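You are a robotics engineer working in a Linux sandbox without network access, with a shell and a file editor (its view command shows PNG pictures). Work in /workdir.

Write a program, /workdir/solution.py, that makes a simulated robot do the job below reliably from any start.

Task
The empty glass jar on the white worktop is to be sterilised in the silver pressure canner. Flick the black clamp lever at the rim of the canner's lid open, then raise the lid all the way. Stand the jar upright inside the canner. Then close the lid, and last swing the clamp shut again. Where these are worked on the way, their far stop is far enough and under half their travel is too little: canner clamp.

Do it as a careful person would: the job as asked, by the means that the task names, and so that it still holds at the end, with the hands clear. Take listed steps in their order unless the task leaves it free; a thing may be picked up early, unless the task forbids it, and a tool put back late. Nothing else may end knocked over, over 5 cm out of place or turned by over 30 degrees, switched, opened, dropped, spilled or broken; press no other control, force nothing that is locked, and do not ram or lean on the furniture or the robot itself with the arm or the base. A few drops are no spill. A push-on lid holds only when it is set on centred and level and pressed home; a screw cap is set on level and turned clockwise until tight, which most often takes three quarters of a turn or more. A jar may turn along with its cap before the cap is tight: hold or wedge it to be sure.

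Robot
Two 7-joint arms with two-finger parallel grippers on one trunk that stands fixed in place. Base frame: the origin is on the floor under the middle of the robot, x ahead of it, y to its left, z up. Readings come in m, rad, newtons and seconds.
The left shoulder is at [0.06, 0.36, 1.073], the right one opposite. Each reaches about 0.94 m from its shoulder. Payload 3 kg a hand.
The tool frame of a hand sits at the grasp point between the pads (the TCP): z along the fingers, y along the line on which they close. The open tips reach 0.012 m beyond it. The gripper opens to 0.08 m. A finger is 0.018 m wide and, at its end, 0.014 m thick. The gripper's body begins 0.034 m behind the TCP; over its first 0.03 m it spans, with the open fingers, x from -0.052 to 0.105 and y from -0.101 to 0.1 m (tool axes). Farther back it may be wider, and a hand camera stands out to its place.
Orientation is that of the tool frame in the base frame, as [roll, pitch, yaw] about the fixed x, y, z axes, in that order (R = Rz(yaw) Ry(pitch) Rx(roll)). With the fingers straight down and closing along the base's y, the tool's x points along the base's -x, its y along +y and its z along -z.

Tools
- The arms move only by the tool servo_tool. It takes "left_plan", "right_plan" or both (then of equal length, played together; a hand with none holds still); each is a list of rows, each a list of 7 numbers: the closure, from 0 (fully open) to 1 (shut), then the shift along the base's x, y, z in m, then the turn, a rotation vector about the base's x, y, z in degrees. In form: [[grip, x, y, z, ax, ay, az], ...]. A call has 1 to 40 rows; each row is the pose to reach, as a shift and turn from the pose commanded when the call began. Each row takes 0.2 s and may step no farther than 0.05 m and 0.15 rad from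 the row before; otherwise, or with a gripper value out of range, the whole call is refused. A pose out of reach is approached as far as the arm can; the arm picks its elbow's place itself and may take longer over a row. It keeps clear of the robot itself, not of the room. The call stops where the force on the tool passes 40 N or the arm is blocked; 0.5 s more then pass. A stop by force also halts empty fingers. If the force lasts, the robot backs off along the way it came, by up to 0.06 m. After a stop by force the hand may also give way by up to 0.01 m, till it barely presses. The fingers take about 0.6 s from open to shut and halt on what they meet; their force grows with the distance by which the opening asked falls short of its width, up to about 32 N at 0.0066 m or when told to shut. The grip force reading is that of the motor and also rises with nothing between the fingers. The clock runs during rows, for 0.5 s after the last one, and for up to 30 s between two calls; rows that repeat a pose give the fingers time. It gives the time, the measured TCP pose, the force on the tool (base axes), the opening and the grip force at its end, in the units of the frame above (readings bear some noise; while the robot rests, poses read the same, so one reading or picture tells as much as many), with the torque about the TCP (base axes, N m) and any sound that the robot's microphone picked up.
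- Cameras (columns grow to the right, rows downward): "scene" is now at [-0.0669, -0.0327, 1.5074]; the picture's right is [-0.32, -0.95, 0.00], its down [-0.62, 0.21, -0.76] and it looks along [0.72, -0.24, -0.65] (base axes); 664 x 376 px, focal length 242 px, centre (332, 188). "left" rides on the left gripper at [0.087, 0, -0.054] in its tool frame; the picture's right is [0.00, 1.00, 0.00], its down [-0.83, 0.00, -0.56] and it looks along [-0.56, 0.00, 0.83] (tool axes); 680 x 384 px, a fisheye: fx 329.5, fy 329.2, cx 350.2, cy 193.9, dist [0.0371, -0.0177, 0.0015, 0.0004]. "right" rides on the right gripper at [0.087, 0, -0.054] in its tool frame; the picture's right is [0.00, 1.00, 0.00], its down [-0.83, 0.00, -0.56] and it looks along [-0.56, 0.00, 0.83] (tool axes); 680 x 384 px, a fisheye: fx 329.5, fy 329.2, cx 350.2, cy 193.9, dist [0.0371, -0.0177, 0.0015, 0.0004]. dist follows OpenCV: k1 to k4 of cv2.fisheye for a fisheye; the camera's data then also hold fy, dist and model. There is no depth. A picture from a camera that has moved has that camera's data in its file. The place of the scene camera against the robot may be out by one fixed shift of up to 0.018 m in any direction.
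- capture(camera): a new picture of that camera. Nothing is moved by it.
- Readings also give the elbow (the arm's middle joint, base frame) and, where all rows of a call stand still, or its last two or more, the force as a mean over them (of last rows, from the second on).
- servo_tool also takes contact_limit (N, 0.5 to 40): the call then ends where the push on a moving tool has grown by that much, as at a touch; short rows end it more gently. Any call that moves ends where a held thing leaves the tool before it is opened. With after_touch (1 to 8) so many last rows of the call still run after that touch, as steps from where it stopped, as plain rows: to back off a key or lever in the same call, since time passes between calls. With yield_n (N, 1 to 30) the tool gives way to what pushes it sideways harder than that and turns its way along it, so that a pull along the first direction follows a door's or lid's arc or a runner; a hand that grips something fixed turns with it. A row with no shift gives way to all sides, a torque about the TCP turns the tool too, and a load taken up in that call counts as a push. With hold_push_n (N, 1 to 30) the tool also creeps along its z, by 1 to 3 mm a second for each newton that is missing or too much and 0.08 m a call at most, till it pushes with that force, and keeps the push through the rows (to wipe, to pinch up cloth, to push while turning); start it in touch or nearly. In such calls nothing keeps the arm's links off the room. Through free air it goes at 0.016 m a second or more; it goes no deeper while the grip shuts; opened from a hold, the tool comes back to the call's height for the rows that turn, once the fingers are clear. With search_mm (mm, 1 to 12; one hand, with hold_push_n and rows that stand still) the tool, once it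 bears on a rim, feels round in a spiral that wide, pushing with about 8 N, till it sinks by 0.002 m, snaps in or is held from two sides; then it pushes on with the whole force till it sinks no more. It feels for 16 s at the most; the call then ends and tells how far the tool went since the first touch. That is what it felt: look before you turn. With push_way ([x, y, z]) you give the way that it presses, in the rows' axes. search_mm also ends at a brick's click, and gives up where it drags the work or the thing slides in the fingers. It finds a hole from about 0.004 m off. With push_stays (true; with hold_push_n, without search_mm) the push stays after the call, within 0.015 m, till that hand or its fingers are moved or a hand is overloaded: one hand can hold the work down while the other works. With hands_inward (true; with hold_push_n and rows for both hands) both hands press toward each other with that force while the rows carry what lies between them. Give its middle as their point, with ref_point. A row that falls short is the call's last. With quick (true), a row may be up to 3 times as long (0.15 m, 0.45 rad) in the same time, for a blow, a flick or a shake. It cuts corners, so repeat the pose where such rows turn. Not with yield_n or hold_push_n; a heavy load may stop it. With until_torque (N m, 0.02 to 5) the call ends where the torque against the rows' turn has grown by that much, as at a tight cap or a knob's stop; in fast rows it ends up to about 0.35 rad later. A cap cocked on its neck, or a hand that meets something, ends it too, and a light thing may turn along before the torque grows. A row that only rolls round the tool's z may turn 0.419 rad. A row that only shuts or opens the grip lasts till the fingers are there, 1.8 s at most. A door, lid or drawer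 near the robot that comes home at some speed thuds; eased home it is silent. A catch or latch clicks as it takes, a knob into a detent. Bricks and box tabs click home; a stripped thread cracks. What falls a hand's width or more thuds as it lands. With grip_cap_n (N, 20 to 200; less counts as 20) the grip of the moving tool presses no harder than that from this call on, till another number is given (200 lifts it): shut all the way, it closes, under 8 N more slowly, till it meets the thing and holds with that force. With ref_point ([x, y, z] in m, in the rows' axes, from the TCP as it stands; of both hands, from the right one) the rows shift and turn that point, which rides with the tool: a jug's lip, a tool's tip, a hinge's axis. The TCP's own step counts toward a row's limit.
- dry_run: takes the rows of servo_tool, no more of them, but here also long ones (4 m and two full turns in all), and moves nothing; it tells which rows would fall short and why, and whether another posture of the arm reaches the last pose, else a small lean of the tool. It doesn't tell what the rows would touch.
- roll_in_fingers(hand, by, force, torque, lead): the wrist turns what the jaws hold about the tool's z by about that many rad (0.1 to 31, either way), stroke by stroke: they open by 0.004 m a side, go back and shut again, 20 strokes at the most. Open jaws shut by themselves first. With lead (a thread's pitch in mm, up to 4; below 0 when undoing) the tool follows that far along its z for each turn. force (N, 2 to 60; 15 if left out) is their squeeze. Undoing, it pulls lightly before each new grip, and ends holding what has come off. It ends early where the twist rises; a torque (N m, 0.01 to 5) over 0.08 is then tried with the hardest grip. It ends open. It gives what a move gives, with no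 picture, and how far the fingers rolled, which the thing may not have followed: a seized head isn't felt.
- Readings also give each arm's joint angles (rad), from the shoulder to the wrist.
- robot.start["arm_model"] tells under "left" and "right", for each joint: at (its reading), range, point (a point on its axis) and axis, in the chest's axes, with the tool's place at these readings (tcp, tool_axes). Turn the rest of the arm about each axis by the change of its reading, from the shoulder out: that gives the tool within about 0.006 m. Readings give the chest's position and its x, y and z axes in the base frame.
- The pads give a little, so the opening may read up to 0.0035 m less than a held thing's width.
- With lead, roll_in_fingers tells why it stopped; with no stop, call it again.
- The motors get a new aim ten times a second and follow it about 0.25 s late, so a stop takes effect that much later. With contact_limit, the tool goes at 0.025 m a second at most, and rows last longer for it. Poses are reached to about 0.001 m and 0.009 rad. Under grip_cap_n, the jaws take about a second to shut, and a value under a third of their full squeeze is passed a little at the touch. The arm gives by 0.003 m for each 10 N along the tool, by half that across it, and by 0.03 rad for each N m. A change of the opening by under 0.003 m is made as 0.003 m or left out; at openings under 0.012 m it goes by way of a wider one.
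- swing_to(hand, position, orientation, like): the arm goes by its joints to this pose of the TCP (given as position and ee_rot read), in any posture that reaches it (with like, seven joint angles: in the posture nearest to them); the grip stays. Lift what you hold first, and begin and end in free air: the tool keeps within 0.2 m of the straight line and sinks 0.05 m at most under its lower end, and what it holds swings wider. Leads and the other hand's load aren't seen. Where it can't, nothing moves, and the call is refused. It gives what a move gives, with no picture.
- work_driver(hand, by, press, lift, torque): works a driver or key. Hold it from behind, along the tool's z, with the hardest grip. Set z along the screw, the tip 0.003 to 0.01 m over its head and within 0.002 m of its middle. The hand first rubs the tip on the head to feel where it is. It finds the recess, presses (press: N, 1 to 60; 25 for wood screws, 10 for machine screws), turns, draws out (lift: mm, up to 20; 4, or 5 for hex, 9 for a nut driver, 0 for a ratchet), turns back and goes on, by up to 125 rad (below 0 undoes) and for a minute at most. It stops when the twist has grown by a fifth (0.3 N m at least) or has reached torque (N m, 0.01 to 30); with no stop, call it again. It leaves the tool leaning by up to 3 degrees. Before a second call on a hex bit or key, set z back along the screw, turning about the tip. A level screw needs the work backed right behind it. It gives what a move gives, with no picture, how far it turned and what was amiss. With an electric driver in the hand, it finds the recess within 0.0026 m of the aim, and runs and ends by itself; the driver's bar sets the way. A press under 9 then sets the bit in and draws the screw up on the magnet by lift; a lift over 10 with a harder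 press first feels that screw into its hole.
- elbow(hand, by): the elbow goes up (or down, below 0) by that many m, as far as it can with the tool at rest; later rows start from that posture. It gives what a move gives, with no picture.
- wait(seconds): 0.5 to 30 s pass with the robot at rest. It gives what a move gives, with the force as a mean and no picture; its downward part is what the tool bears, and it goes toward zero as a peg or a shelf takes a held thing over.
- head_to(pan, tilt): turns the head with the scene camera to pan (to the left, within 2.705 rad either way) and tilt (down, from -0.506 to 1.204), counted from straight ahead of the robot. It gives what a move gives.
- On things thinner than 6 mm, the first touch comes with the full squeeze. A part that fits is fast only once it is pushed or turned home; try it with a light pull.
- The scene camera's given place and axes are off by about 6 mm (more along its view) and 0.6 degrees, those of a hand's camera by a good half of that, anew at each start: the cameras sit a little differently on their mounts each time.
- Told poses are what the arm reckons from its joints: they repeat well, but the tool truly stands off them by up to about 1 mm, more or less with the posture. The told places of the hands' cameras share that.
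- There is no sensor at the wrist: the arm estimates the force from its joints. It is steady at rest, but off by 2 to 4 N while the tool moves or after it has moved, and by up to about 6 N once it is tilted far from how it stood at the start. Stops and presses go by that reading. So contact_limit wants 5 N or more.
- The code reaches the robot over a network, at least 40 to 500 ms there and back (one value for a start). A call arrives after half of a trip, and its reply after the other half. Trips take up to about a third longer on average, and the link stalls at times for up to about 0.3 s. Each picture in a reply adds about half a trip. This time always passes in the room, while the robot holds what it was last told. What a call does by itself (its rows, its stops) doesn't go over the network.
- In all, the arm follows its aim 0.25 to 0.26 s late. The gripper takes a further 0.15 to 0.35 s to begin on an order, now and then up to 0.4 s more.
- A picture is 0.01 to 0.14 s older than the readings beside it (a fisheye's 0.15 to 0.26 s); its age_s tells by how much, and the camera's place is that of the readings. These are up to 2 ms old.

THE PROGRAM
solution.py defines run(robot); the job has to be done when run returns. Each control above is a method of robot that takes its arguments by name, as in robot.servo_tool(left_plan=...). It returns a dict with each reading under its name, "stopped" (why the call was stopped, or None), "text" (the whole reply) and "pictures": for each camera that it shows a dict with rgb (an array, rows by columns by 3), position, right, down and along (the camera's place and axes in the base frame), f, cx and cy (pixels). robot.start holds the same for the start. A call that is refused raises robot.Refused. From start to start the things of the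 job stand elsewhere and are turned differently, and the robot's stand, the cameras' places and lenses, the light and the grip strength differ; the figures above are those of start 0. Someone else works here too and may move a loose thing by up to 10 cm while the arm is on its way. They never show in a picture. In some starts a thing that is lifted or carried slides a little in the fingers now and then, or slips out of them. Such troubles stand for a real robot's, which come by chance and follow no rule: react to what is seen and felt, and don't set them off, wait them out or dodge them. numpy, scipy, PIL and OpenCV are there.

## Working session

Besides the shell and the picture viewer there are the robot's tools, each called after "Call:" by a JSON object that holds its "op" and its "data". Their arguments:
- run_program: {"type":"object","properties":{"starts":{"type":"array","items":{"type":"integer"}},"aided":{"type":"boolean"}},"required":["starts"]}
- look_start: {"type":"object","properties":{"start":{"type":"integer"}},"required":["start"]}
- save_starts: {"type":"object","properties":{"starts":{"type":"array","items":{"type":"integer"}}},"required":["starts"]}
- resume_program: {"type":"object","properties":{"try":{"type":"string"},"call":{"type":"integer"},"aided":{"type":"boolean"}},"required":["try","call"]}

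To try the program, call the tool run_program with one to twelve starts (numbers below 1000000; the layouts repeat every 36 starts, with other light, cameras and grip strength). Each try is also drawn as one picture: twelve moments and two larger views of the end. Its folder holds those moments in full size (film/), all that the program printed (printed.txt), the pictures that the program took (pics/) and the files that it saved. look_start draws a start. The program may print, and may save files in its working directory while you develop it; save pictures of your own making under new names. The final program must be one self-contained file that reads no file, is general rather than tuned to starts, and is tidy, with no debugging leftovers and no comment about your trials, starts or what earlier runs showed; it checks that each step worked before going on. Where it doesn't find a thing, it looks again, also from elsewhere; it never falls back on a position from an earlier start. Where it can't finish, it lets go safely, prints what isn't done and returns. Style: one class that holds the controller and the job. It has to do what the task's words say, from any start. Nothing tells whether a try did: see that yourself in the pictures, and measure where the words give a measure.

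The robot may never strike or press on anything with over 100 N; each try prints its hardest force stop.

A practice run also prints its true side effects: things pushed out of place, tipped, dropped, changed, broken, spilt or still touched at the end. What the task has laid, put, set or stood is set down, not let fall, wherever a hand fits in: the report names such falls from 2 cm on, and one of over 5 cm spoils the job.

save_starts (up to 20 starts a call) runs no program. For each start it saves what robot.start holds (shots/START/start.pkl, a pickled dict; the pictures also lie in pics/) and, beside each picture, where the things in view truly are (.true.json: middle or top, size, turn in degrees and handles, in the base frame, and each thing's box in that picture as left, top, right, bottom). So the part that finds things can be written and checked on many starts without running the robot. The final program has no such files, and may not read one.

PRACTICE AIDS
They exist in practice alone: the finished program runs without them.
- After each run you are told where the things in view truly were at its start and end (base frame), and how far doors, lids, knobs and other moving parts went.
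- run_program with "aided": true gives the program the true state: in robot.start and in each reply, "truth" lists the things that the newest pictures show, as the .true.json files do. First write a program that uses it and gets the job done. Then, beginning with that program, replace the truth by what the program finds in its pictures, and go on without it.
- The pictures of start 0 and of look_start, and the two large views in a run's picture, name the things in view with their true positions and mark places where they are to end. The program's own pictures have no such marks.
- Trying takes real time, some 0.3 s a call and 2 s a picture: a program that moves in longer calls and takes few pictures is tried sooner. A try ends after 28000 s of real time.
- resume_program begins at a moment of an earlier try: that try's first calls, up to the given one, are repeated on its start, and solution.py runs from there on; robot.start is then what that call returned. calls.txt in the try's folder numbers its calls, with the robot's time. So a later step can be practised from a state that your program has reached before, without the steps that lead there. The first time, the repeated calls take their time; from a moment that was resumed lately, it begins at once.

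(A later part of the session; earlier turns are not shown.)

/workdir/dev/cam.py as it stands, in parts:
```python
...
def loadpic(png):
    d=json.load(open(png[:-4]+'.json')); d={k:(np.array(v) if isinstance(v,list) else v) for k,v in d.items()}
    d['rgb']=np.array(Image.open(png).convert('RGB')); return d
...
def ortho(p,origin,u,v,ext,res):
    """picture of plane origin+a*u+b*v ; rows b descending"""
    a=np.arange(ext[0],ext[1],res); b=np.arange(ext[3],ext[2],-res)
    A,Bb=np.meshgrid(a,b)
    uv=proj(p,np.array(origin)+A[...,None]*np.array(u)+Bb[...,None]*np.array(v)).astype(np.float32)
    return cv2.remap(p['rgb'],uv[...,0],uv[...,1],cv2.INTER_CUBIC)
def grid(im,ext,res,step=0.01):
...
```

View /workdir/pics/m.png

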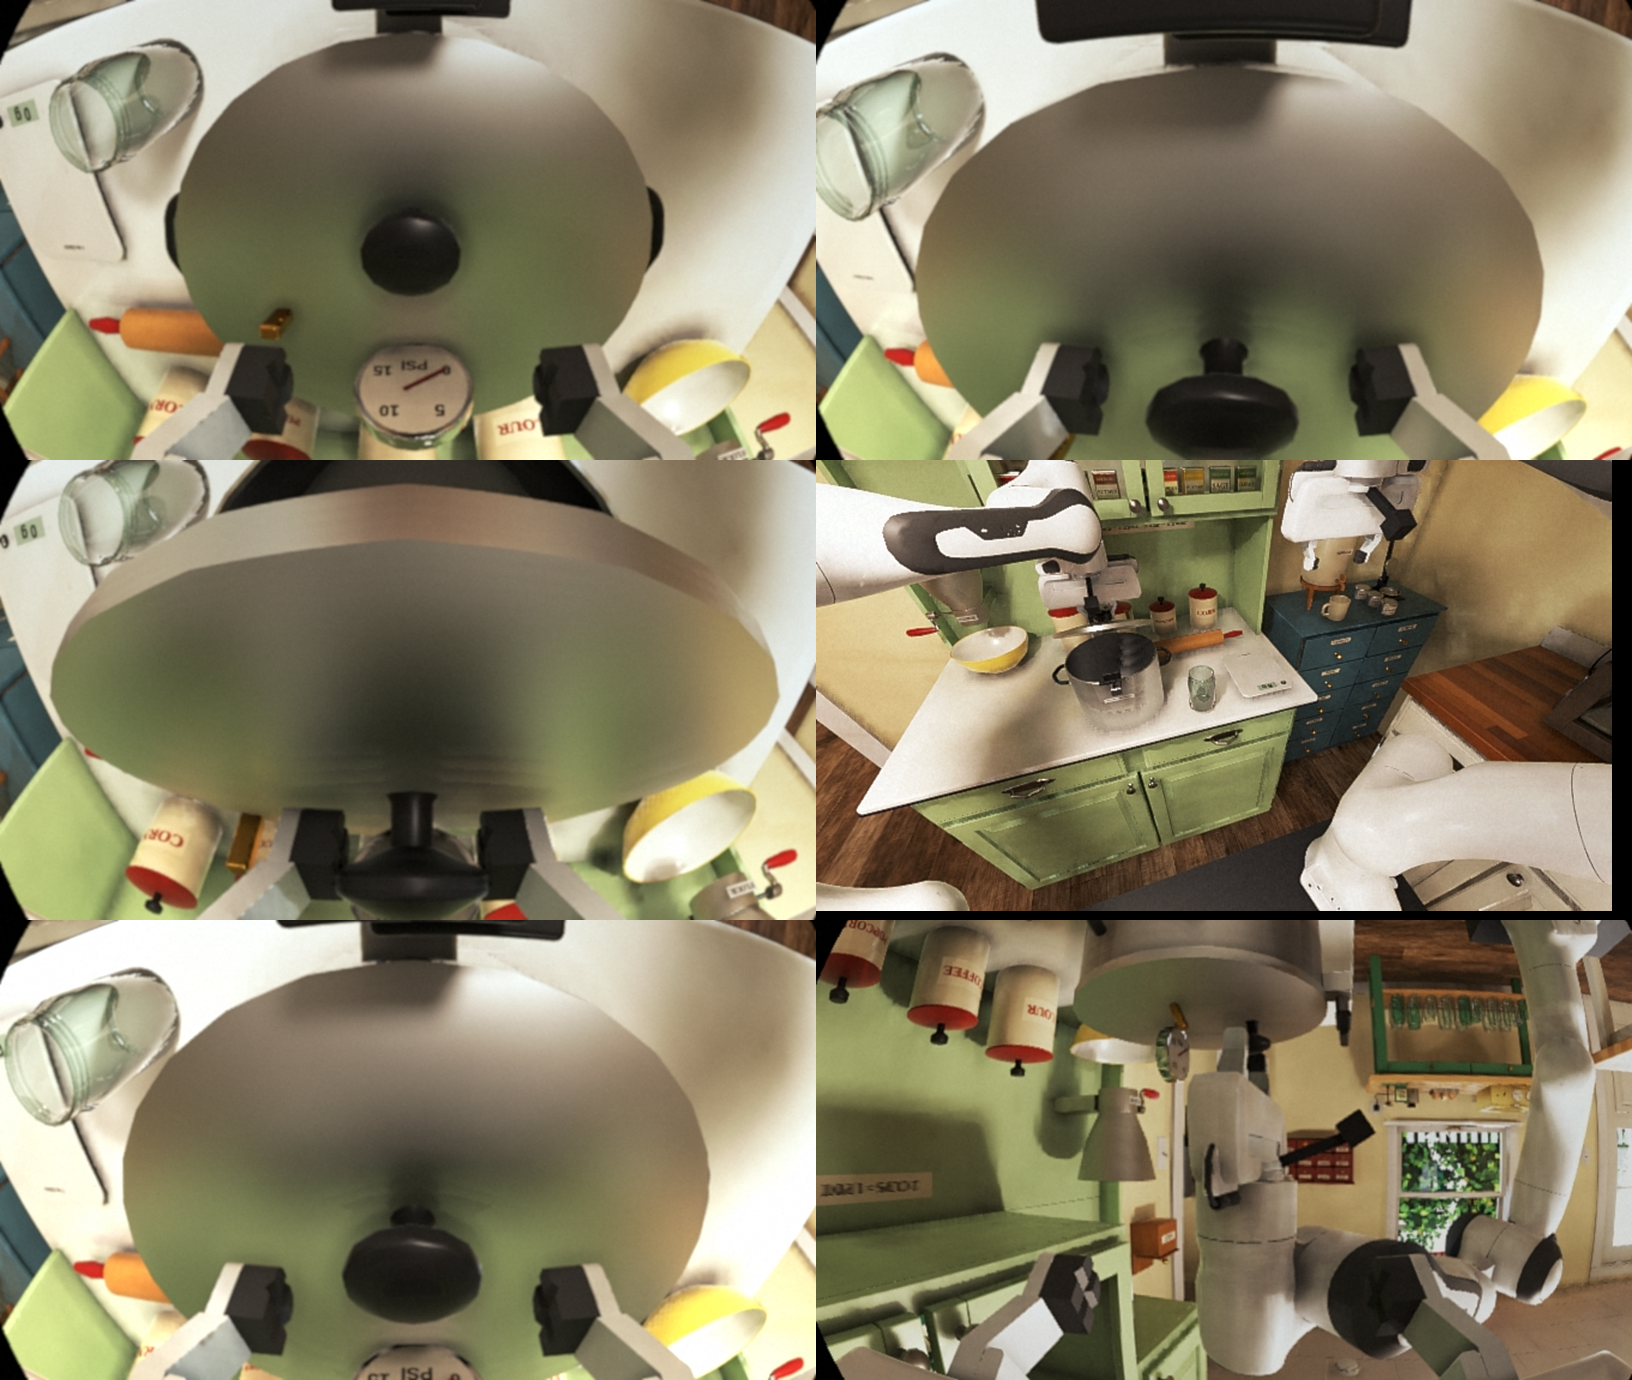

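View /workdir/runs/005_start0/film.png

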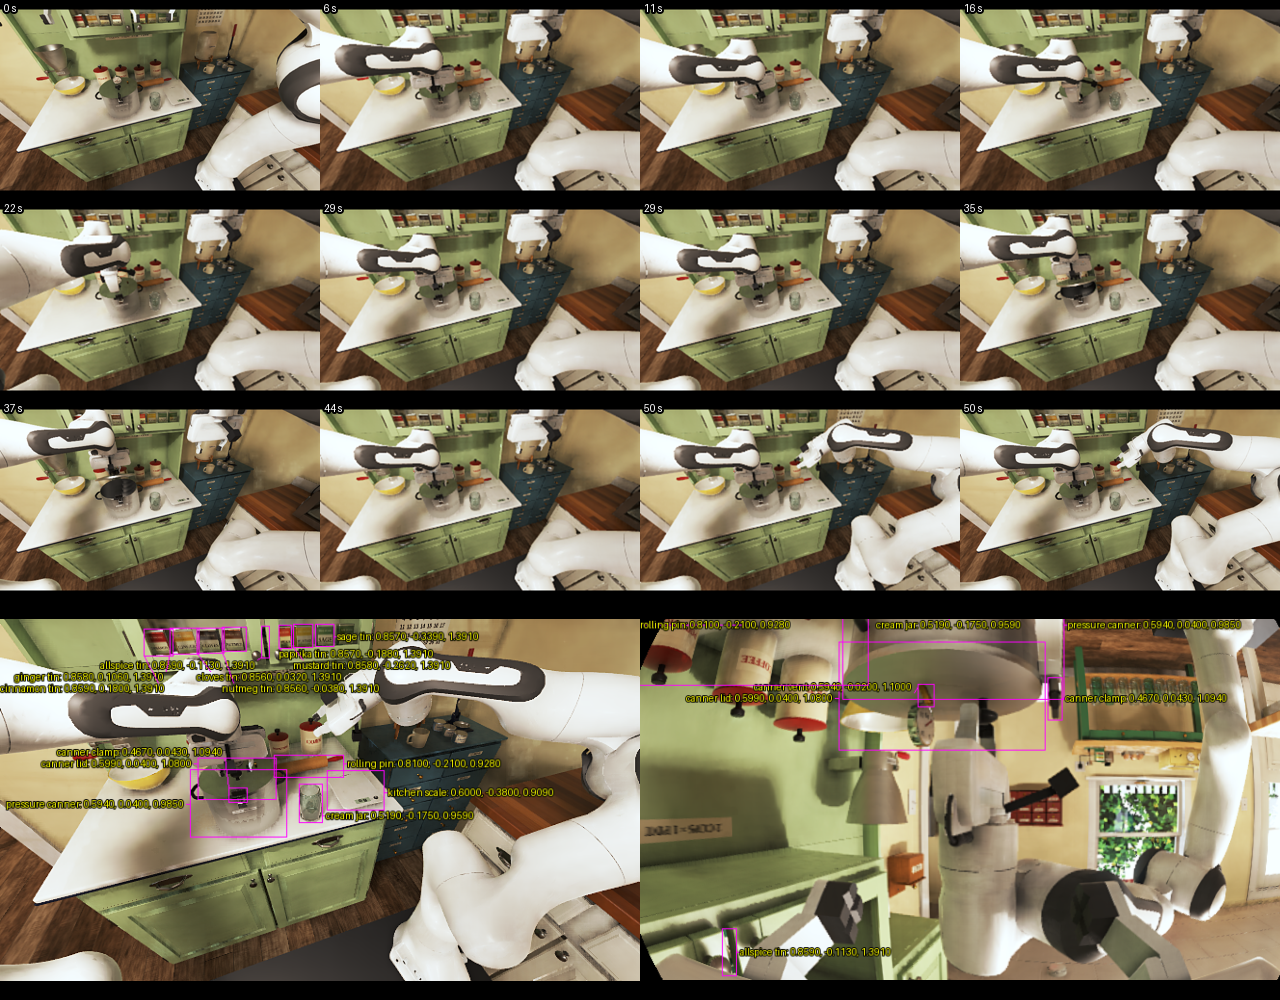

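```bash
cd /workdir; cat > dev/base.py <<'E'
import numpy as np, cv2, pickle
from scipy.spatial.transform import Rotation as Rot
DOWN=np.diag([-1.,1,-1])
def Ry(a): return Rot.from_euler('y',a,degrees=True).as_matrix()
def R_of(yaw=0,pitch=0,roll=0):
    """pitch>0: fingers lean forward (+x); yaw about base z"""
    return Rot.from_euler('z',yaw,degrees=True).as_matrix()@Rot.from_euler('x',roll,degrees=True).as_matrix()@Rot.from_euler('y',-pitch,degrees=True).as_matrix()@DOWN
class B:
    def __init__(s,robot):
        s.r=robot; s.s=robot.start; s.g={h:max(0,1-s.s[h+'_opening']/0.08) for h in('left','right')}; s.n=0; s.saved=[]
        s.cmd={h:s.pose(h) for h in s.g}
    def pose(s,h):
        return np.array(s.s[h+'_position']),Rot.from_euler('xyz',s.s[h+'_ee_rot']).as_matrix()
    def show(s,h,tag=''):
        d=s.s; p,R=s.pose(h)
        print(tag,'t',d['t'],h,d[h+'_position'],'err',np.round((p-s.cmd[h][0])*1000,1),round(np.degrees(Rot.from_matrix(R@s.cmd[h][1].T).magnitude()),1),'F',d[h+'_contact_force'],'T',d[h+'_wrist_torque'],'op',d[h+'_opening'],d[h+'_grip_force'],'q',d[h+'_joint angles'],'el',d[h+'_elbow'],'stop',d['stopped'],d.get('heard',''),[l for l in d['text'].split('\n') if 'short' in l])
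    def path(s,h,poses,g=None,step=0.04,astep=0.12,hold=0,**kw):
        if g is not None: s.g[h]=g
        p,R=s.cmd[h]; pts=[]
        for q,Q in poses:
            q=np.array(q,float); Q=R if Q is None else Q
            rv=Rot.from_matrix(Q@R.T).as_rotvec()
            n=max(1,int(np.ceil(max(np.linalg.norm(q-p)/step,np.linalg.norm(rv)/astep))))
            for i in range(1,n+1): pts.append((p+(q-p)*i/n,Rot.from_rotvec(rv*i/n).as_matrix()@R))
            p,R=q,Q
        pts+= [pts[-1]]*hold
        while pts:
            ch,pts=pts[:40],pts[40:]
            p0,R0=s.cmd[h]
            rows=[[s.g[h],*(q-p0),*Rot.from_matrix(Q@R0.T).as_rotvec(degrees=True)] for q,Q in ch]
            rows=[[float(x) for x in r] for r in rows]
            s.s=s.r.servo_tool(**{h+'_plan':rows},**kw)
            s.cmd[h]=ch[-1]
            if s.s['stopped'] or np.linalg.norm(s.pose(h)[0]-ch[-1][0])>0.008:
                s.show(h,'!!short'); s.cmd[h]=s.pose(h)
            if s.s['stopped']: break
        return s.s
    def go(s,h,p,R=None,**kw): return s.path(h,[(p,R)],**kw)
    def grip(s,h,g,n=2,**kw):
        s.g[h]=g
        s.s=s.r.servo_tool(**{h+'_plan':[[g,0,0,0,0,0,0]]*n},**kw); return s.s
    def cap(s,c,name=None):
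        d=s.r.capture(camera=c); p=d['pictures'][c]
        s.saved.append((name,c,p,d.get('truth')))
        s.tr={t['name']:t for t in d.get('truth',[])}
        return p
    def dump(s,f='caps.pkl'):
        pickle.dump(s.saved,open(f,'wb'))
    def truth(s):
        return {t['name']:t for t in s.r.start['truth']}
E
cat > dev/e3.py <<'E'
def run(robot):
    b=B(robot); T=b.truth()
    C=np.array(T['canner lid']['centre']); C[2]=0
    h='left'; r='right'
    b.go(r,[0.38,-0.36,1.33],DOWN)
    W=C+[-0.131,0,1.104]
    b.path(h,[(W+[0,0,0.15],R_of(0)),(W+[0,0,0.12],R_of(-90)),(W+[0,0,0.08],R_of(-180))],g=0.5); b.show(h,'above'); b.cap(h)
    b.go(h,W,R_of(-180),hold=1); b.show(h,'down')
    b.grip(h,1,grip_cap_n=20); b.show(h,'grip')
    b.go(h,W,R_of(-90),hold=2); b.show(h,f'turn')
    b.grip(h,0.5); b.show(h,'open')
    K=C+[-0.05,0,1.105]
    b.path(h,[(W+[0,0,0.06],R_of(-90)),(K+[0,0,0.06],R_of(0)),(K,None)],g=0.25,hold=1)
    b.grip(h,1,grip_cap_n=200); b.show(h,'grip')
    H=C+[0.125,0,1.075]
    b.path(h,[(H+Ry(a)@(K-H),R_of(0)) for a in range(3,31,3)],hold=1); b.show(h,f'lid30')
    def E(a,out=0,u=0.185,n=0.002):
        return H+Ry(a)@np.array([-u,-0.094-out,n]),Ry(a-90)@R_of(90,90)
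    p,R=E(30,0.08)
    b.path(r,[([0.45,p[1]-0.05,1.25],R_of(90,45)),(p,R)],g=0.3); b.show(r,'side'); b.cap(r)
    b.go(r,*E(30),step=0.01,hold=1); b.show(r,'edge'); b.cap(r); b.cap('scene')
    b.grip(r,1,grip_cap_n=20); b.show(r,'pinch'); b.show(h,'pinch')
    b.grip(r,1-(b.s['right_opening']+0.006)/0.08); b.show(r,'loose')
    b.grip(h,0.25); b.show(h,'rel'); b.show(r,'rel'); b.cap(r); print(b.tr['canner lid'])
    p=b.cmd[h][0]
    b.path(h,[(p+[0,0,0.07],None),([0.36,0.36,1.33],None)]); b.show(h,'park')
    a0=30
    for a1 in (50,70,85,92,97,100):
        b.path(r,[E(a) for a in np.linspace(a0,a1,6)[1:]],hold=2); b.show(r,f'lid{a1}'); a0=a1
        b.cap(r); print(b.tr['canner lid']['now'])
    b.cap('scene')
    b.grip(r,0.4); b.go(r,*E(100,0.08)); b.cap(r); print(b.tr['canner lid'])
    b.go(h,C+[-0.06,0,1.25],R_of(0)); b.cap(h)
    b.go(h,C+[0,0,1.15],R_of(0)); b.cap(h)
    b.go(h,C+[-0.06,0,1.2],R_of(0,35)); b.cap(h)
    b.dump()
E
cat dev/base.py dev/e3.py > solution.py
```

```text
(no output)
```

Call:
{"op": "run_program", "data": {"starts": [0], "aided": true}}

```text
start 0: the program ran to its end; ended at 66 s after 42 calls; force stops 0; side effects: none; picture: runs/006_start0/film.png
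truly, at the start (base frame, m): canner clamp middle [0.473, 0.04, 1.094], turned to 0.0 degrees (shut 0.0, open 90.0); canner lid middle [0.6, 0.04, 1.08], turned to -0.0 degrees (shut 0.0, open 100.0); cream jar middle [0.519, -0.175, 0.959], turned -78.0 degrees
truly, at the end (base frame, m): canner clamp middle [0.469, 0.045, 1.094], turned to 79.7 degrees (shut 0.0, open 90.0); canner lid middle [0.75, 0.04, 1.198], turned to 99.7 degrees (shut 0.0, open 100.0); cream jar middle [0.519, -0.175, 0.959], turned -78.0 degrees; pressure canner top [0.599, 0.04, 0.905], turned -90.0 degrees; canner vent middle [0.771, -0.02, 1.199], turned to 0.0 degrees (shut 0.0, open 50.0); allspice tin middle [0.859, -0.113, 1.391], turned -81.0 degrees; paprika tin middle [0.857, -0.188, 1.391], turned -76.0 degrees; nutmeg tin middle [0.856, -0.038, 1.391], turned -98.0 degrees; mustard tin middle [0.858, -0.262, 1.391], turned -88.0 degrees; cloves tin middle [0.856, 0.032, 1.391], turned -102.0 degrees; pressure canner middle [0.595, 0.04, 0.985], turned -90.0 degrees; sage tin middle [0.857, -0.339, 1.391], turned -97.0 degrees; ginger tin middle [0.858, 0.106, 1.391], turned -76.0 degrees; thyme tin middle [0.856, -0.415, 1.391], turned -90.0 degrees; popcorn lid middle [0.98, -0.15, 1.016], turned 90.0 degrees; rolling pin middle [0.81, -0.21, 0.928], turned 92.0 degrees
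truly, parts that move: canner clamp turns from 0 (shut) to 90 (open) degrees: 0 at the start, 0 to 79.7 on the way, 79.7 at the end; canner lid turns from 0 (shut) to 100 (open) degrees: -0 at the start, -0 to 99.7 on the way, 99.7 at the end; canner vent turns from 0 (shut) to 50 (open) degrees: -0 at the start, -0 to -0 on the way, 0 at the end; kitchen scale tare button slides from 0 (shut) to 2 (open) mm: -0 at the start, -0 to -0 on the way, -0 at the end; baking right drawer slides from 0 (shut) to 345 (open) mm: 0 at the start, 0 to 0 on the way, 0 at the end; baking dresser left door turns from 0 (shut) to 105 (open) degrees: 0 at the start, 0 to 0 on the way, 0 at the end
63, -1.491, -1.407, 2.316, -0.024, 0.325, -2.41] el [0.28, -0.598, 1.1121] stop None  []
rel t 41.7 left [0.588, 0.0402, 1.1882] err [-0.4  0.2 -0.3] 0.1 F [-0.4, -0.6, 0.5] T [0.0, 0.21, -0.06] op 0.0603 0.0 q [0.464, 0.182, 0.091, 1.534, -0.016, 1.428, 0.553] el [0.18, 0.2921, 1.3691] stop None  []
rel t 41.7 right [0.5648, -0.0544, 1.1681] err [-1.  -0.4 -1.1] 0.2 F [0.1, -1.6, 0.3] T [0.08, 0.59, 0.19] op 0.0187 2.0 q [2.063, -1.491, -1.408, 2.316, -0.024, 0.325, -2.412] el [0.28, -0.598, 1.1121] stop None  []
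{'name': 'canner lid', 'centre': [0.617, 0.04, 1.14], 'handles': [[0.588, 0.04, 1.191]], 'moves': 'turns', 'axis': [0.0, 1.0, 0.0], 'pivot': [0.724, 0.04, 1.075], 'now': 28.9, 'shut_open': [0.0, 100.0]}
park t 44.8 left [0.3595, 0.3595, 1.33] err [-0.5 -0.5  0. ] 0.2 F [-0.6, -1.8, 1.1] T [0.2, 0.01, 0.05] op 0.0603 0.2 q [0.387, -0.735, -0.211, 2.039, -0.143, 1.822, 0.194] el [-0.074, 0.433, 1.362] stop None  []
lid50 t 46.7 right [0.6068, -0.0541, 1.2177] err [-0.8 -0.1 -0.3] 0.4 F [-2.1, -0.3, 1.1] T [0.03, 0.5, -0.13] op 0.0187 0.8 q [2.133, -1.374, -1.36, 2.124, 0.131, 0.433, -2.107] el [0.2921, -0.5761, 1.1521] stop None  []
49.2
lid70 t 48.8 right [0.6629, -0.0542, 1.2492] err [-0.7 -0.2 -0.3] 0.2 F [-2.8, -1.3, 2.1] T [-0.03, 0.55, -0.22] op 0.0185 0.2 q [2.238, -1.253, -1.396, 1.871, 0.253, 0.569, -1.796] el [0.307, -0.542, 1.185] stop None  []
69.4
lid85 t 50.9 right [0.7106, -0.0538, 1.2593] err [-0.3  0.2 -0.2] 0.1 F [-0.6, -1.6, 1.9] T [0.12, 0.53, 0.0] op 0.0182 0.1 q [2.351, -1.19, -1.475, 1.649, 0.312, 0.682, -1.564] el [0.323, -0.5091, 1.1981] stop None  []
84.6
lid92 t 53.0 right [0.7334, -0.0544, 1.2595] err [-0.1 -0.4 -0.3] 0.2 F [-0.8, -2.5, 0.6] T [0.2, 0.72, -0.13] op 0.0182 0.0 q [2.416, -1.178, -1.524, 1.532, 0.33, 0.747, -1.45] el [0.3321, -0.4909, 1.1978] stop None  []
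91.6
lid97 t 55.0 right [0.7492, -0.0544, 1.2585] err [-0.3 -0.4  0.1] 0.1 F [-0.8, -0.7, 0.3] T [0.27, 0.47, -0.09] op 0.0182 0.0 q [2.464, -1.169, -1.559, 1.45, 0.339, 0.784, -1.367] el [0.338, -0.478, 1.197] stop None  []
96.7
lid100 t 57.2 right [0.7586, -0.0545, 1.2566] err [-0.5 -0.5 -0.2] 0.1 F [-3.1, -1.4, 1.9] T [0.17, 0.69, -0.03] op 0.0182 0.2 q [2.496, -1.171, -1.581, 1.396, 0.342, 0.813, -1.319] el [0.3417, -0.4689, 1.1949] stop None  []
99.7
{'name': 'canner lid', 'centre': [0.75, 0.04, 1.198], 'handles': [[0.788, 0.04, 1.242]], 'moves': 'turns', 'axis': [0.0, 1.0, 0.0], 'pivot': [0.724, 0.04, 1.075], 'now': 99.7, 'shut_open': [0.0, 100.0]}
```

```bash
cd /workdir; head -14 runs/006_start0/printed.txt | cut -c1-260; python3 - <<'E'
import pickle,sys
from PIL import Image
S=pickle.load(open('runs/006_start0/caps.pkl','rb'))
idx=[0,1,2,3,11,12,13,14,15]
print(len(S))
W=Image.new('RGB',(680*3,384*3))
for k,i in enumerate(idx): W.paste(Image.fromarray(S[i][2]['rgb']),(680*(k%3),384*(k//3)))
W.save('pics/m.png')
E
```

```text
above t 9.7 left [0.4692, 0.0402, 1.1837] err [ 0.2  0.2 -0.3] 0.2 F [-0.9, -1.1, 1.1] T [0.11, 0.04, -0.04] op 0.04 0.1 q [0.653, -0.134, 0.009, 1.934, 0.002, 1.346, -2.48] el [0.0912, 0.3359, 1.397] stop None  []
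down t 11.2 left [0.4692, 0.0403, 1.104] err [0.2 0.3 0. ] 0.2 F [0.0, -1.0, 0.2] T [0.14, 0.17, -0.05] op 0.04 0.1 q [0.648, -0.106, 0.016, 2.107, 0.002, 1.145, -2.478] el [0.098, 0.3298, 1.396] stop None  []
grip t 13.2 left [0.4691, 0.0403, 1.1041] err [0.1 0.3 0.1] 0.2 F [0.4, -1.1, 0.6] T [0.18, 0.25, -0.01] op 0.0138 21.0 q [0.648, -0.106, 0.016, 2.107, 0.002, 1.145, -2.478] el [0.098, 0.3298, 1.396] stop None  []
turn t 16.9 left [0.4688, 0.0394, 1.105] err [-0.2 -0.6  1. ] 0.4 F [-0.8, 0.7, 2.9] T [-0.17, 0.06, -0.36] op 0.0112 19.0 q [0.564, -0.108, 0.098, 2.107, 0.01, 1.145, -0.922] el [0.0961, 0.3279, 1.3959] stop None  []
open t 18.3 left [0.4686, 0.0395, 1.1039] err [-0.4 -0.5 -0.1] 0.1 F [0.4, 0.7, 0.4] T [-0.14, 0.13, 0.05] op 0.0403 0.0 q [0.564, -0.108, 0.099, 2.108, 0.01, 1.141, -0.911] el [0.0961, 0.3279, 1.3959] stop None  []
grip t 24.9 left [0.5498, 0.0401, 1.1053] err [-0.2  0.1  0.3] 0.2 F [0.1, -1.2, 0.8] T [0.14, 0.14, -0.04] op 0.0333 31.6 q [0.482, 0.091, 0.099, 1.866, -0.007, 1.189, 0.583] el [0.1541, 0.3019, 1.3799] stop None  []
lid30 t 27.7 left [0.5891, 0.0401, 1.1879] err [ 0.7  0.1 -0.6] 0.4 F [0.8, -1.4, -6.7] T [-0.03, 0.11, -0.21] op 0.0333 31.9 q [0.464, 0.187, 0.091, 1.525, -0.016, 1.435, 0.552] el [0.1811, 0.2911, 1.368] stop None  []
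side t 33.5 right [0.5655, -0.1335, 1.1693] err [-0.3  0.5  0.1] 0.1 F [-1.3, -0.4, 1.6] T [0.17, 0.64, 0.05] op 0.0559 0.1 q [1.861, -1.524, -1.391, 2.349, -0.014, 0.499, -2.421] el [0.2279, -0.6381, 1.103] stop None  []
edge t 36.0 right [0.5659, -0.0536, 1.1695] err [0.1 0.4 0.3] 0.2 F [-1.0, -2.6, 2.0] T [0.24, 0.53, -0.08] op 0.0559 0.0 q [2.066, -1.487, -1.407, 2.311, -0.023, 0.33, -2.409] el [0.2811, -0.5971, 1.113] stop None  []
pinch t 38.9 right [0.5657, -0.0547, 1.1687] err [-0.1 -0.7 -0.5] 0.2 F [-1.7, -1.7, 1.9] T [0.37, 0.57, -0.13] op 0.0122 18.0 q [2.063, -1.491, -1.407, 2.313, -0.024, 0.326, -2.41] el [0.28, -0.598, 1.1121] stop None  []
pinch t 38.9 left [0.5896, 0.0402, 1.1891] err [1.2 0.2 0.6] 0.3 F [3.5, -1.0, -4.7] T [0.31, 0.09, -0.01] op 0.0333 31.7 q [0.463, 0.187, 0.089, 1.525, -0.014, 1.435, 0.553] el [0.1809, 0.291, 1.3681] stop None  []
loose t 40.3 right [0.5652, -0.0544, 1.1685] err [-0.6 -0.4 -0.7] 0.2 F [0.4, -1.5, 2.7] T [0.19, 0.59, 0.06] op 0.0182 0.2 q [2.063, -1.491, -1.407, 2.316, -0.024, 0.325, -2.41] el [0.28, -0.598, 1.1121] stop None  []
rel t 41.7 left [0.588, 0.0402, 1.1882] err [-0.4  0.2 -0.3] 0.1 F [-0.4, -0.6, 0.5] T [0.0, 0.21, -0.06] op 0.0603 0.0 q [0.464, 0.182, 0.091, 1.534, -0.016, 1.428, 0.553] el [0.18, 0.2921, 1.3691] stop None  []
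rel t 41.7 right [0.5648, -0.0544, 1.1681] err [-1.  -0.4 -1.1] 0.2 F [0.1, -1.6, 0.3] T [0.08, 0.59, 0.19] op 0.0187 2.0 q [2.063, -1.491, -1.408, 2.316, -0.024, 0.325, -2.412] el [0.28, -0.598, 1.1121] stop None  []
16
```

View /workdir/pics/m.png

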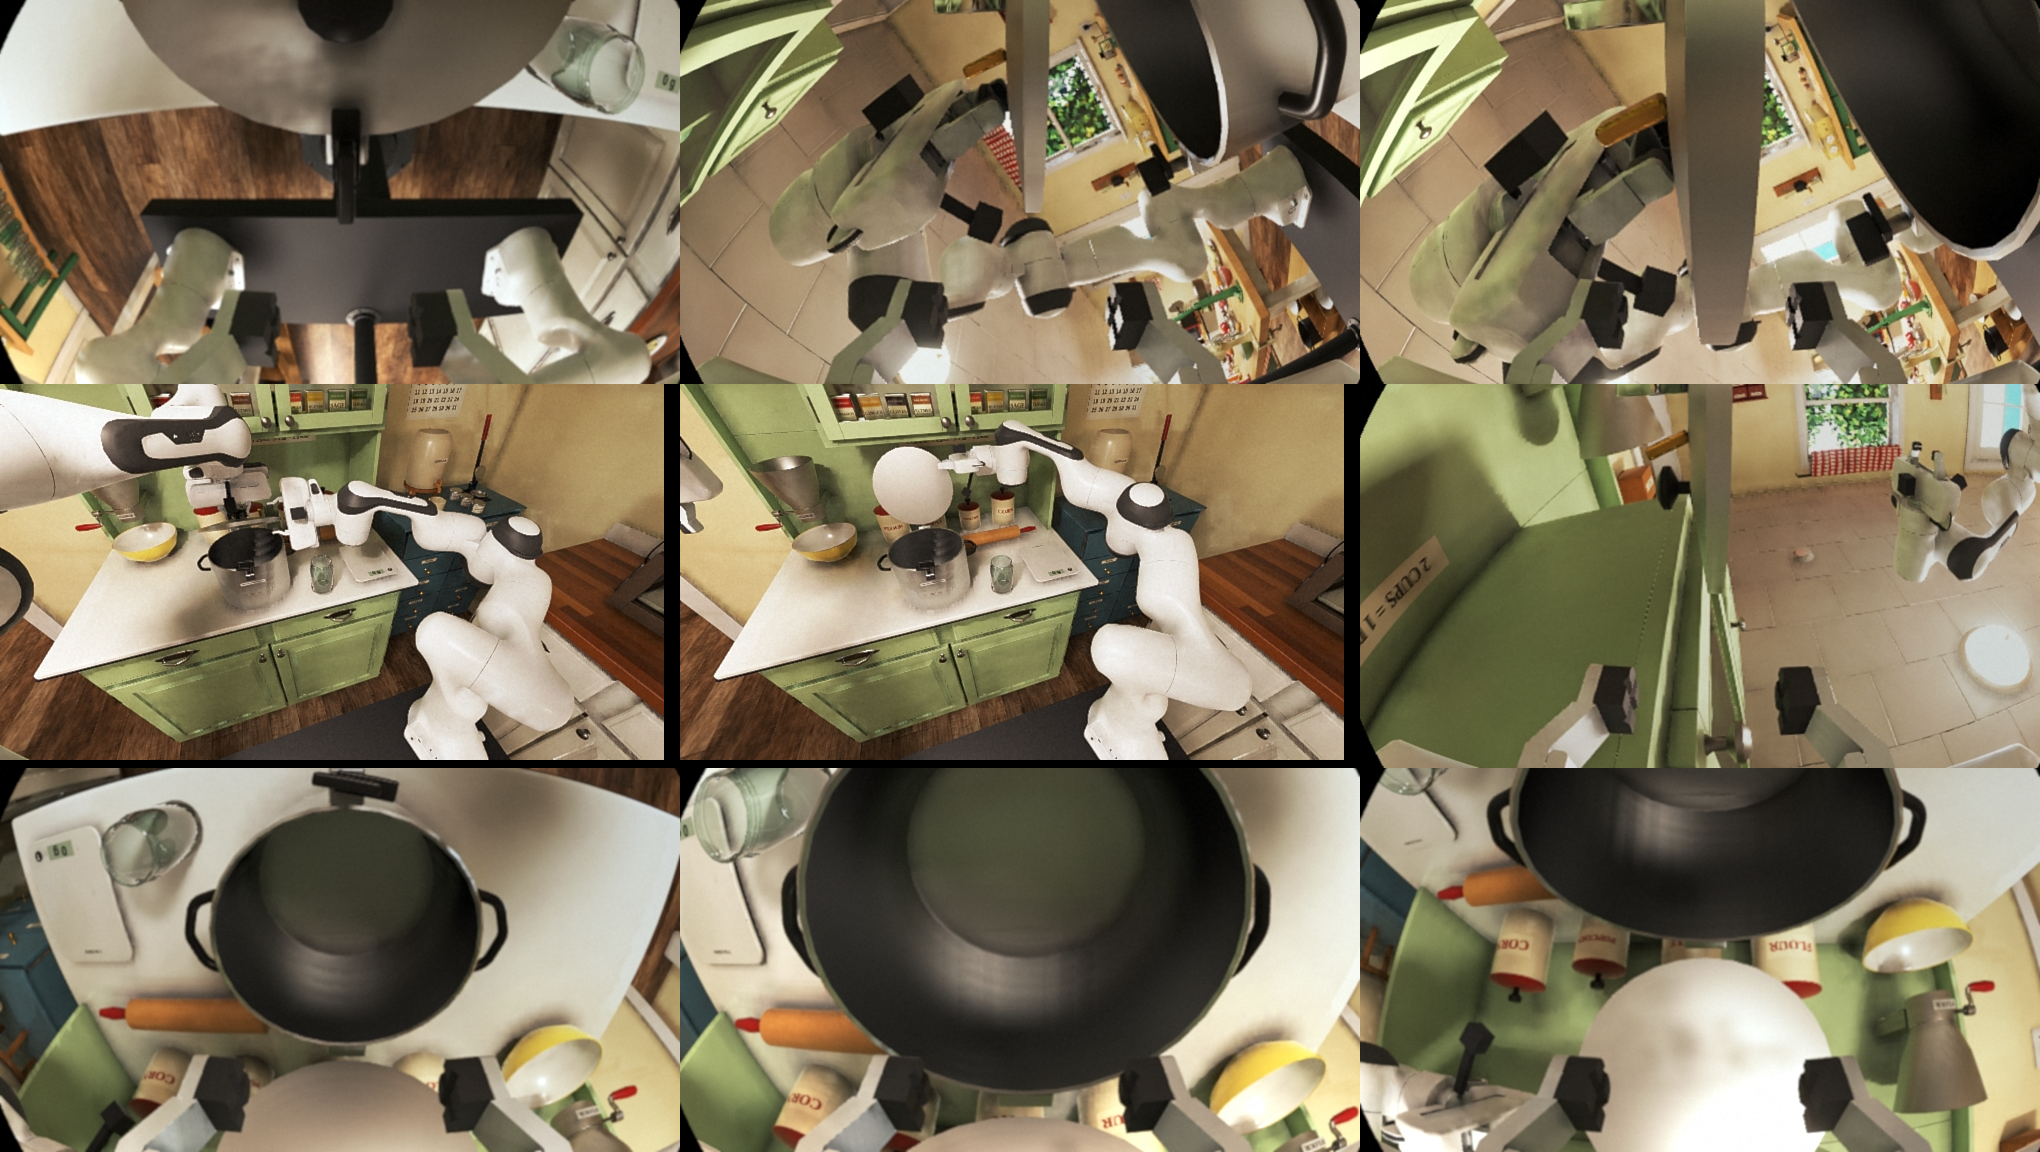

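```bash
cd /workdir; python3 - <<'E'
import pickle,sys
import numpy as np
from PIL import Image
rows=[]
for s,c in [(0,'left'),(0,'right'),(3,'left'),(6,'right')]:
    d=pickle.load(open(f'shots/{s}/start.pkl','rb')); im=d['pictures'][c]['rgb']
    rows.append(im[255:384,100:600])
S=pickle.load(open('runs/004_start0/caps.pkl','rb'))
rows.append(S[6][2]['rgb'][255:384,100:600])
a=np.vstack(rows); a=(255*(a/255.)**0.7).astype(np.uint8)
Image.fromarray(a).resize((1500,a.shape[0]*3),Image.BICUBIC).save('pics/m.png')
E
```

```text
(no output)
```

View /workdir/pics/m.png

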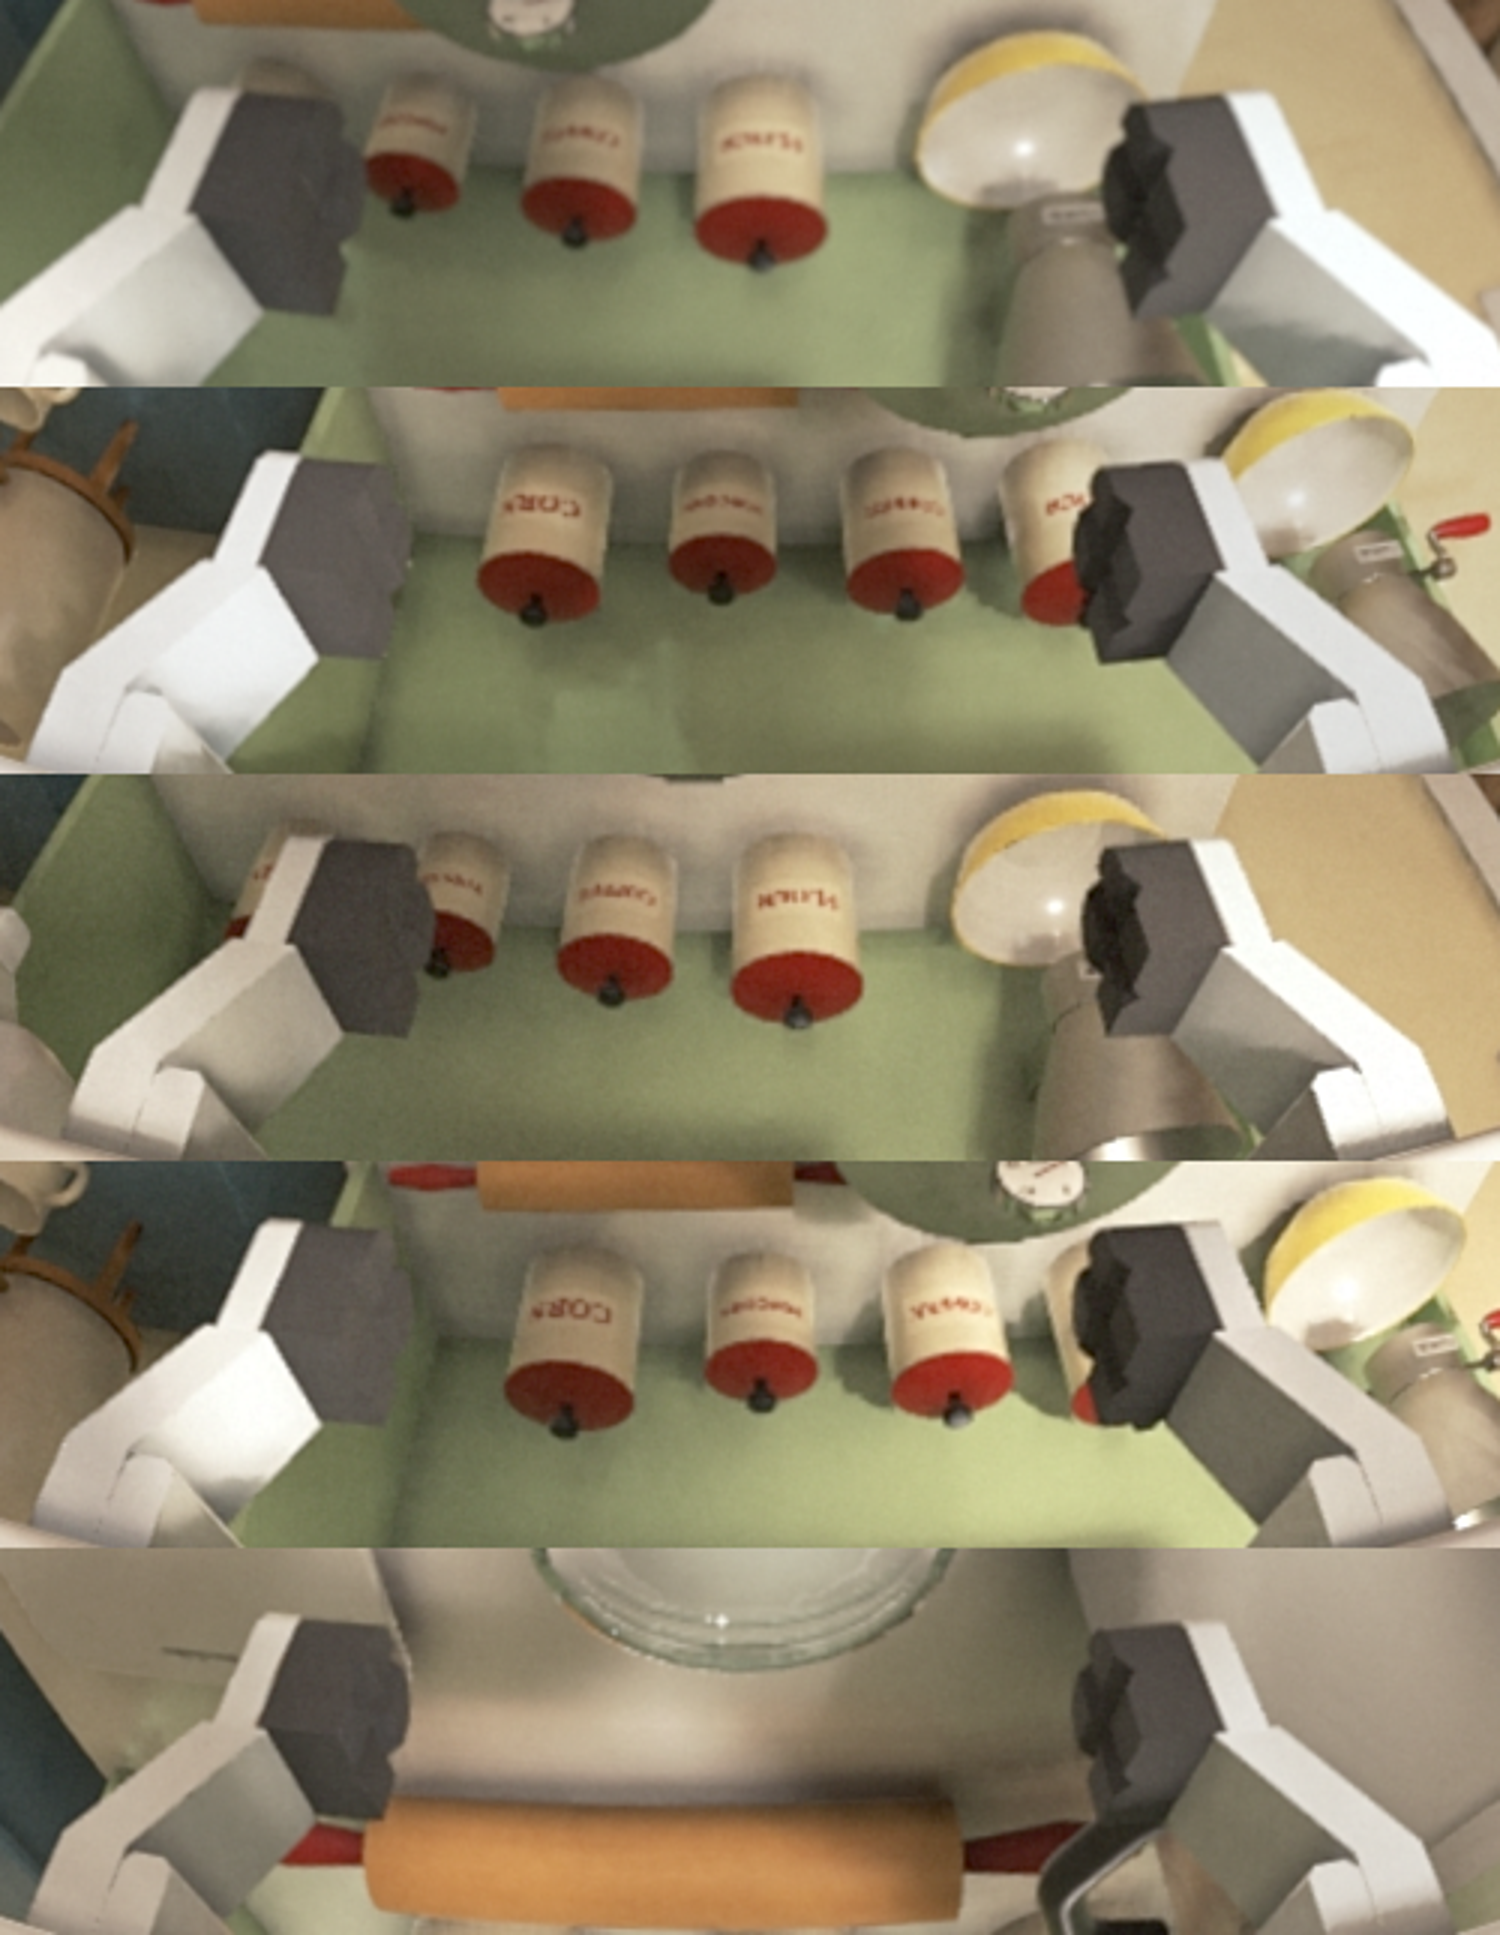

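```bash
cd /workdir; cat > dev/e4.py <<'E'
def run(robot):
    b=B(robot)
    h='left'; r='right'
    b.go(r,[0.42,-0.12,1.25],R_of(0),hold=2)
    b.go(h,[0.45,0.17,1.28],R_of(-90,56),hold=2); b.cap(h); print(b.pose(r))
    b.go(r,[0.42,-0.12,1.25],R_of(90),hold=2); b.cap(h); print(b.pose(r))
    b.go(r,[0.42,-0.12,1.25],R_of(-90),hold=2); b.cap(h); print(b.pose(r))
    b.go(h,[0.36,0.4,1.33],R_of(0))
    b.go(r,[0.42,-0.2,1.1],R_of(0,-15),hold=2)
    for g in (0,0.25,0.5,0.75,1):
        b.grip(r,g,n=4); b.cap(r,b.s['right_opening'])
    b.dump()
E
cat dev/base.py dev/e4.py > solution.py
```

```text
(no output)
```

Call:
{"op": "run_program", "data": {"starts": [0], "aided": true}}

```text
start 0: the program ran to its end; ended at 33 s after 19 calls; force stops 0; side effects: none; picture: runs/007_start0/film.png
truly, at the start (base frame, m): canner clamp middle [0.473, 0.04, 1.094], turned to 0.0 degrees (shut 0.0, open 90.0); canner lid middle [0.6, 0.04, 1.08], turned to -0.0 degrees (shut 0.0, open 100.0); cream jar middle [0.519, -0.175, 0.959], turned -78.0 degrees
truly, at the end (base frame, m): canner clamp middle [0.473, 0.04, 1.094], turned to 0.0 degrees (shut 0.0, open 90.0); canner lid middle [0.6, 0.04, 1.08], turned to -0.0 degrees (shut 0.0, open 100.0); cream jar middle [0.519, -0.175, 0.959], turned -78.0 degrees; canner vent middle [0.595, -0.02, 1.1], turned to -0.0 degrees (shut 0.0, open 50.0); kitchen scale tare button middle [0.514, -0.435, 0.919], slid to -0.0 (shut 0.0, open 0.002); kitchen scale middle [0.6, -0.38, 0.909], turned -90.0 degrees; pressure canner middle [0.596, 0.04, 0.985], turned -90.0 degrees; baking right drawer middle [0.648, -0.229, 0.772], slid to 0.0 (shut 0.0, open 0.345); rolling pin middle [0.81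, -0.21, 0.928], turned 92.0 degrees
truly, parts that move: canner clamp turns from 0 (shut) to 90 (open) degrees: 0 at the start, 0 to 0 on the way, 0 at the end; canner lid turns from 0 (shut) to 100 (open) degrees: -0 at the start, -0 to -0 on the way, -0 at the end; canner vent turns from 0 (shut) to 50 (open) degrees: -0 at the start, -0 to -0 on the way, -0 at the end; baking right drawer slides from 0 (shut) to 345 (open) mm: 0 at the start, 0 to 0 on the way, 0 at the end; kitchen scale tare button slides from 0 (shut) to 2 (open) mm: -0 at the start, -0 to -0 on the way, -0 at the end
(array([ 0.4196, -0.1203,  1.2494]), array([[-9.99998732e-01, -1.59265278e-03, -6.48761430e-07],
       [-1.59265292e-03,  9.99998649e-01,  4.07345882e-04],
       [ 0.00000000e+00,  4.07346399e-04, -9.99999917e-01]]))
(array([ 0.4196, -0.1203,  1.2494]), array([[-0.00320366, -0.99999359, -0.00159905],
       [-0.99999287,  0.00320685, -0.00199488],
       [ 0.002     ,  0.00159265, -0.99999673]]))
(array([ 0.4202, -0.1198,  1.2496]), array([[-2.03672287e-04,  9.99998712e-01, -1.59204187e-03],
       [ 9.99995479e-01,  1.98894994e-04, -3.00031601e-03],
       [-2.99999550e-03, -1.59264575e-03, -9.99994232e-01]]))
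```

```bash
cd /workdir; cat > dev/t2.py <<'E'
import sys; sys.path.insert(0,'dev')
from cam import *
S=pickle.load(open('runs/007_start0/caps.pkl','rb'))
g=lambda im:(255*(im/255.)**0.7).astype(np.uint8)
ext=(-0.13,0.13,-0.03,0.32);res=0.0005
ims=[grid(g(ortho(S[i][2],[0.4196,-0.12,1.2494],[-1,0,0],[0,0,1],ext,res)),ext,res) for i in range(3)]
a=np.hstack(ims)
S6=pickle.load(open('runs/006_start0/caps.pkl','rb'))
ext=(-0.17,0.17,-0.17,0.15);res=0.0006
b=grid(g(ortho(S6[13][2],[0.599,0.04,1.07],[0,-1,0],[1,0,0],ext,res)),ext,res)
c=grid(g(ortho(loadpic('runs/004_start0/pics/003_right.png'),[0.6,0.04,1.082],[0,-1,0],[1,0,0],ext,res)),ext,res)
b=np.hstack([b,c]); b=np.hstack([b,np.zeros((b.shape[0],a.shape[1]-b.shape[1],3),np.uint8)])
Image.fromarray(np.vstack([a,b])).save('pics/m.png')
E
python3 dev/t2.py
```

```text
(no output)
```

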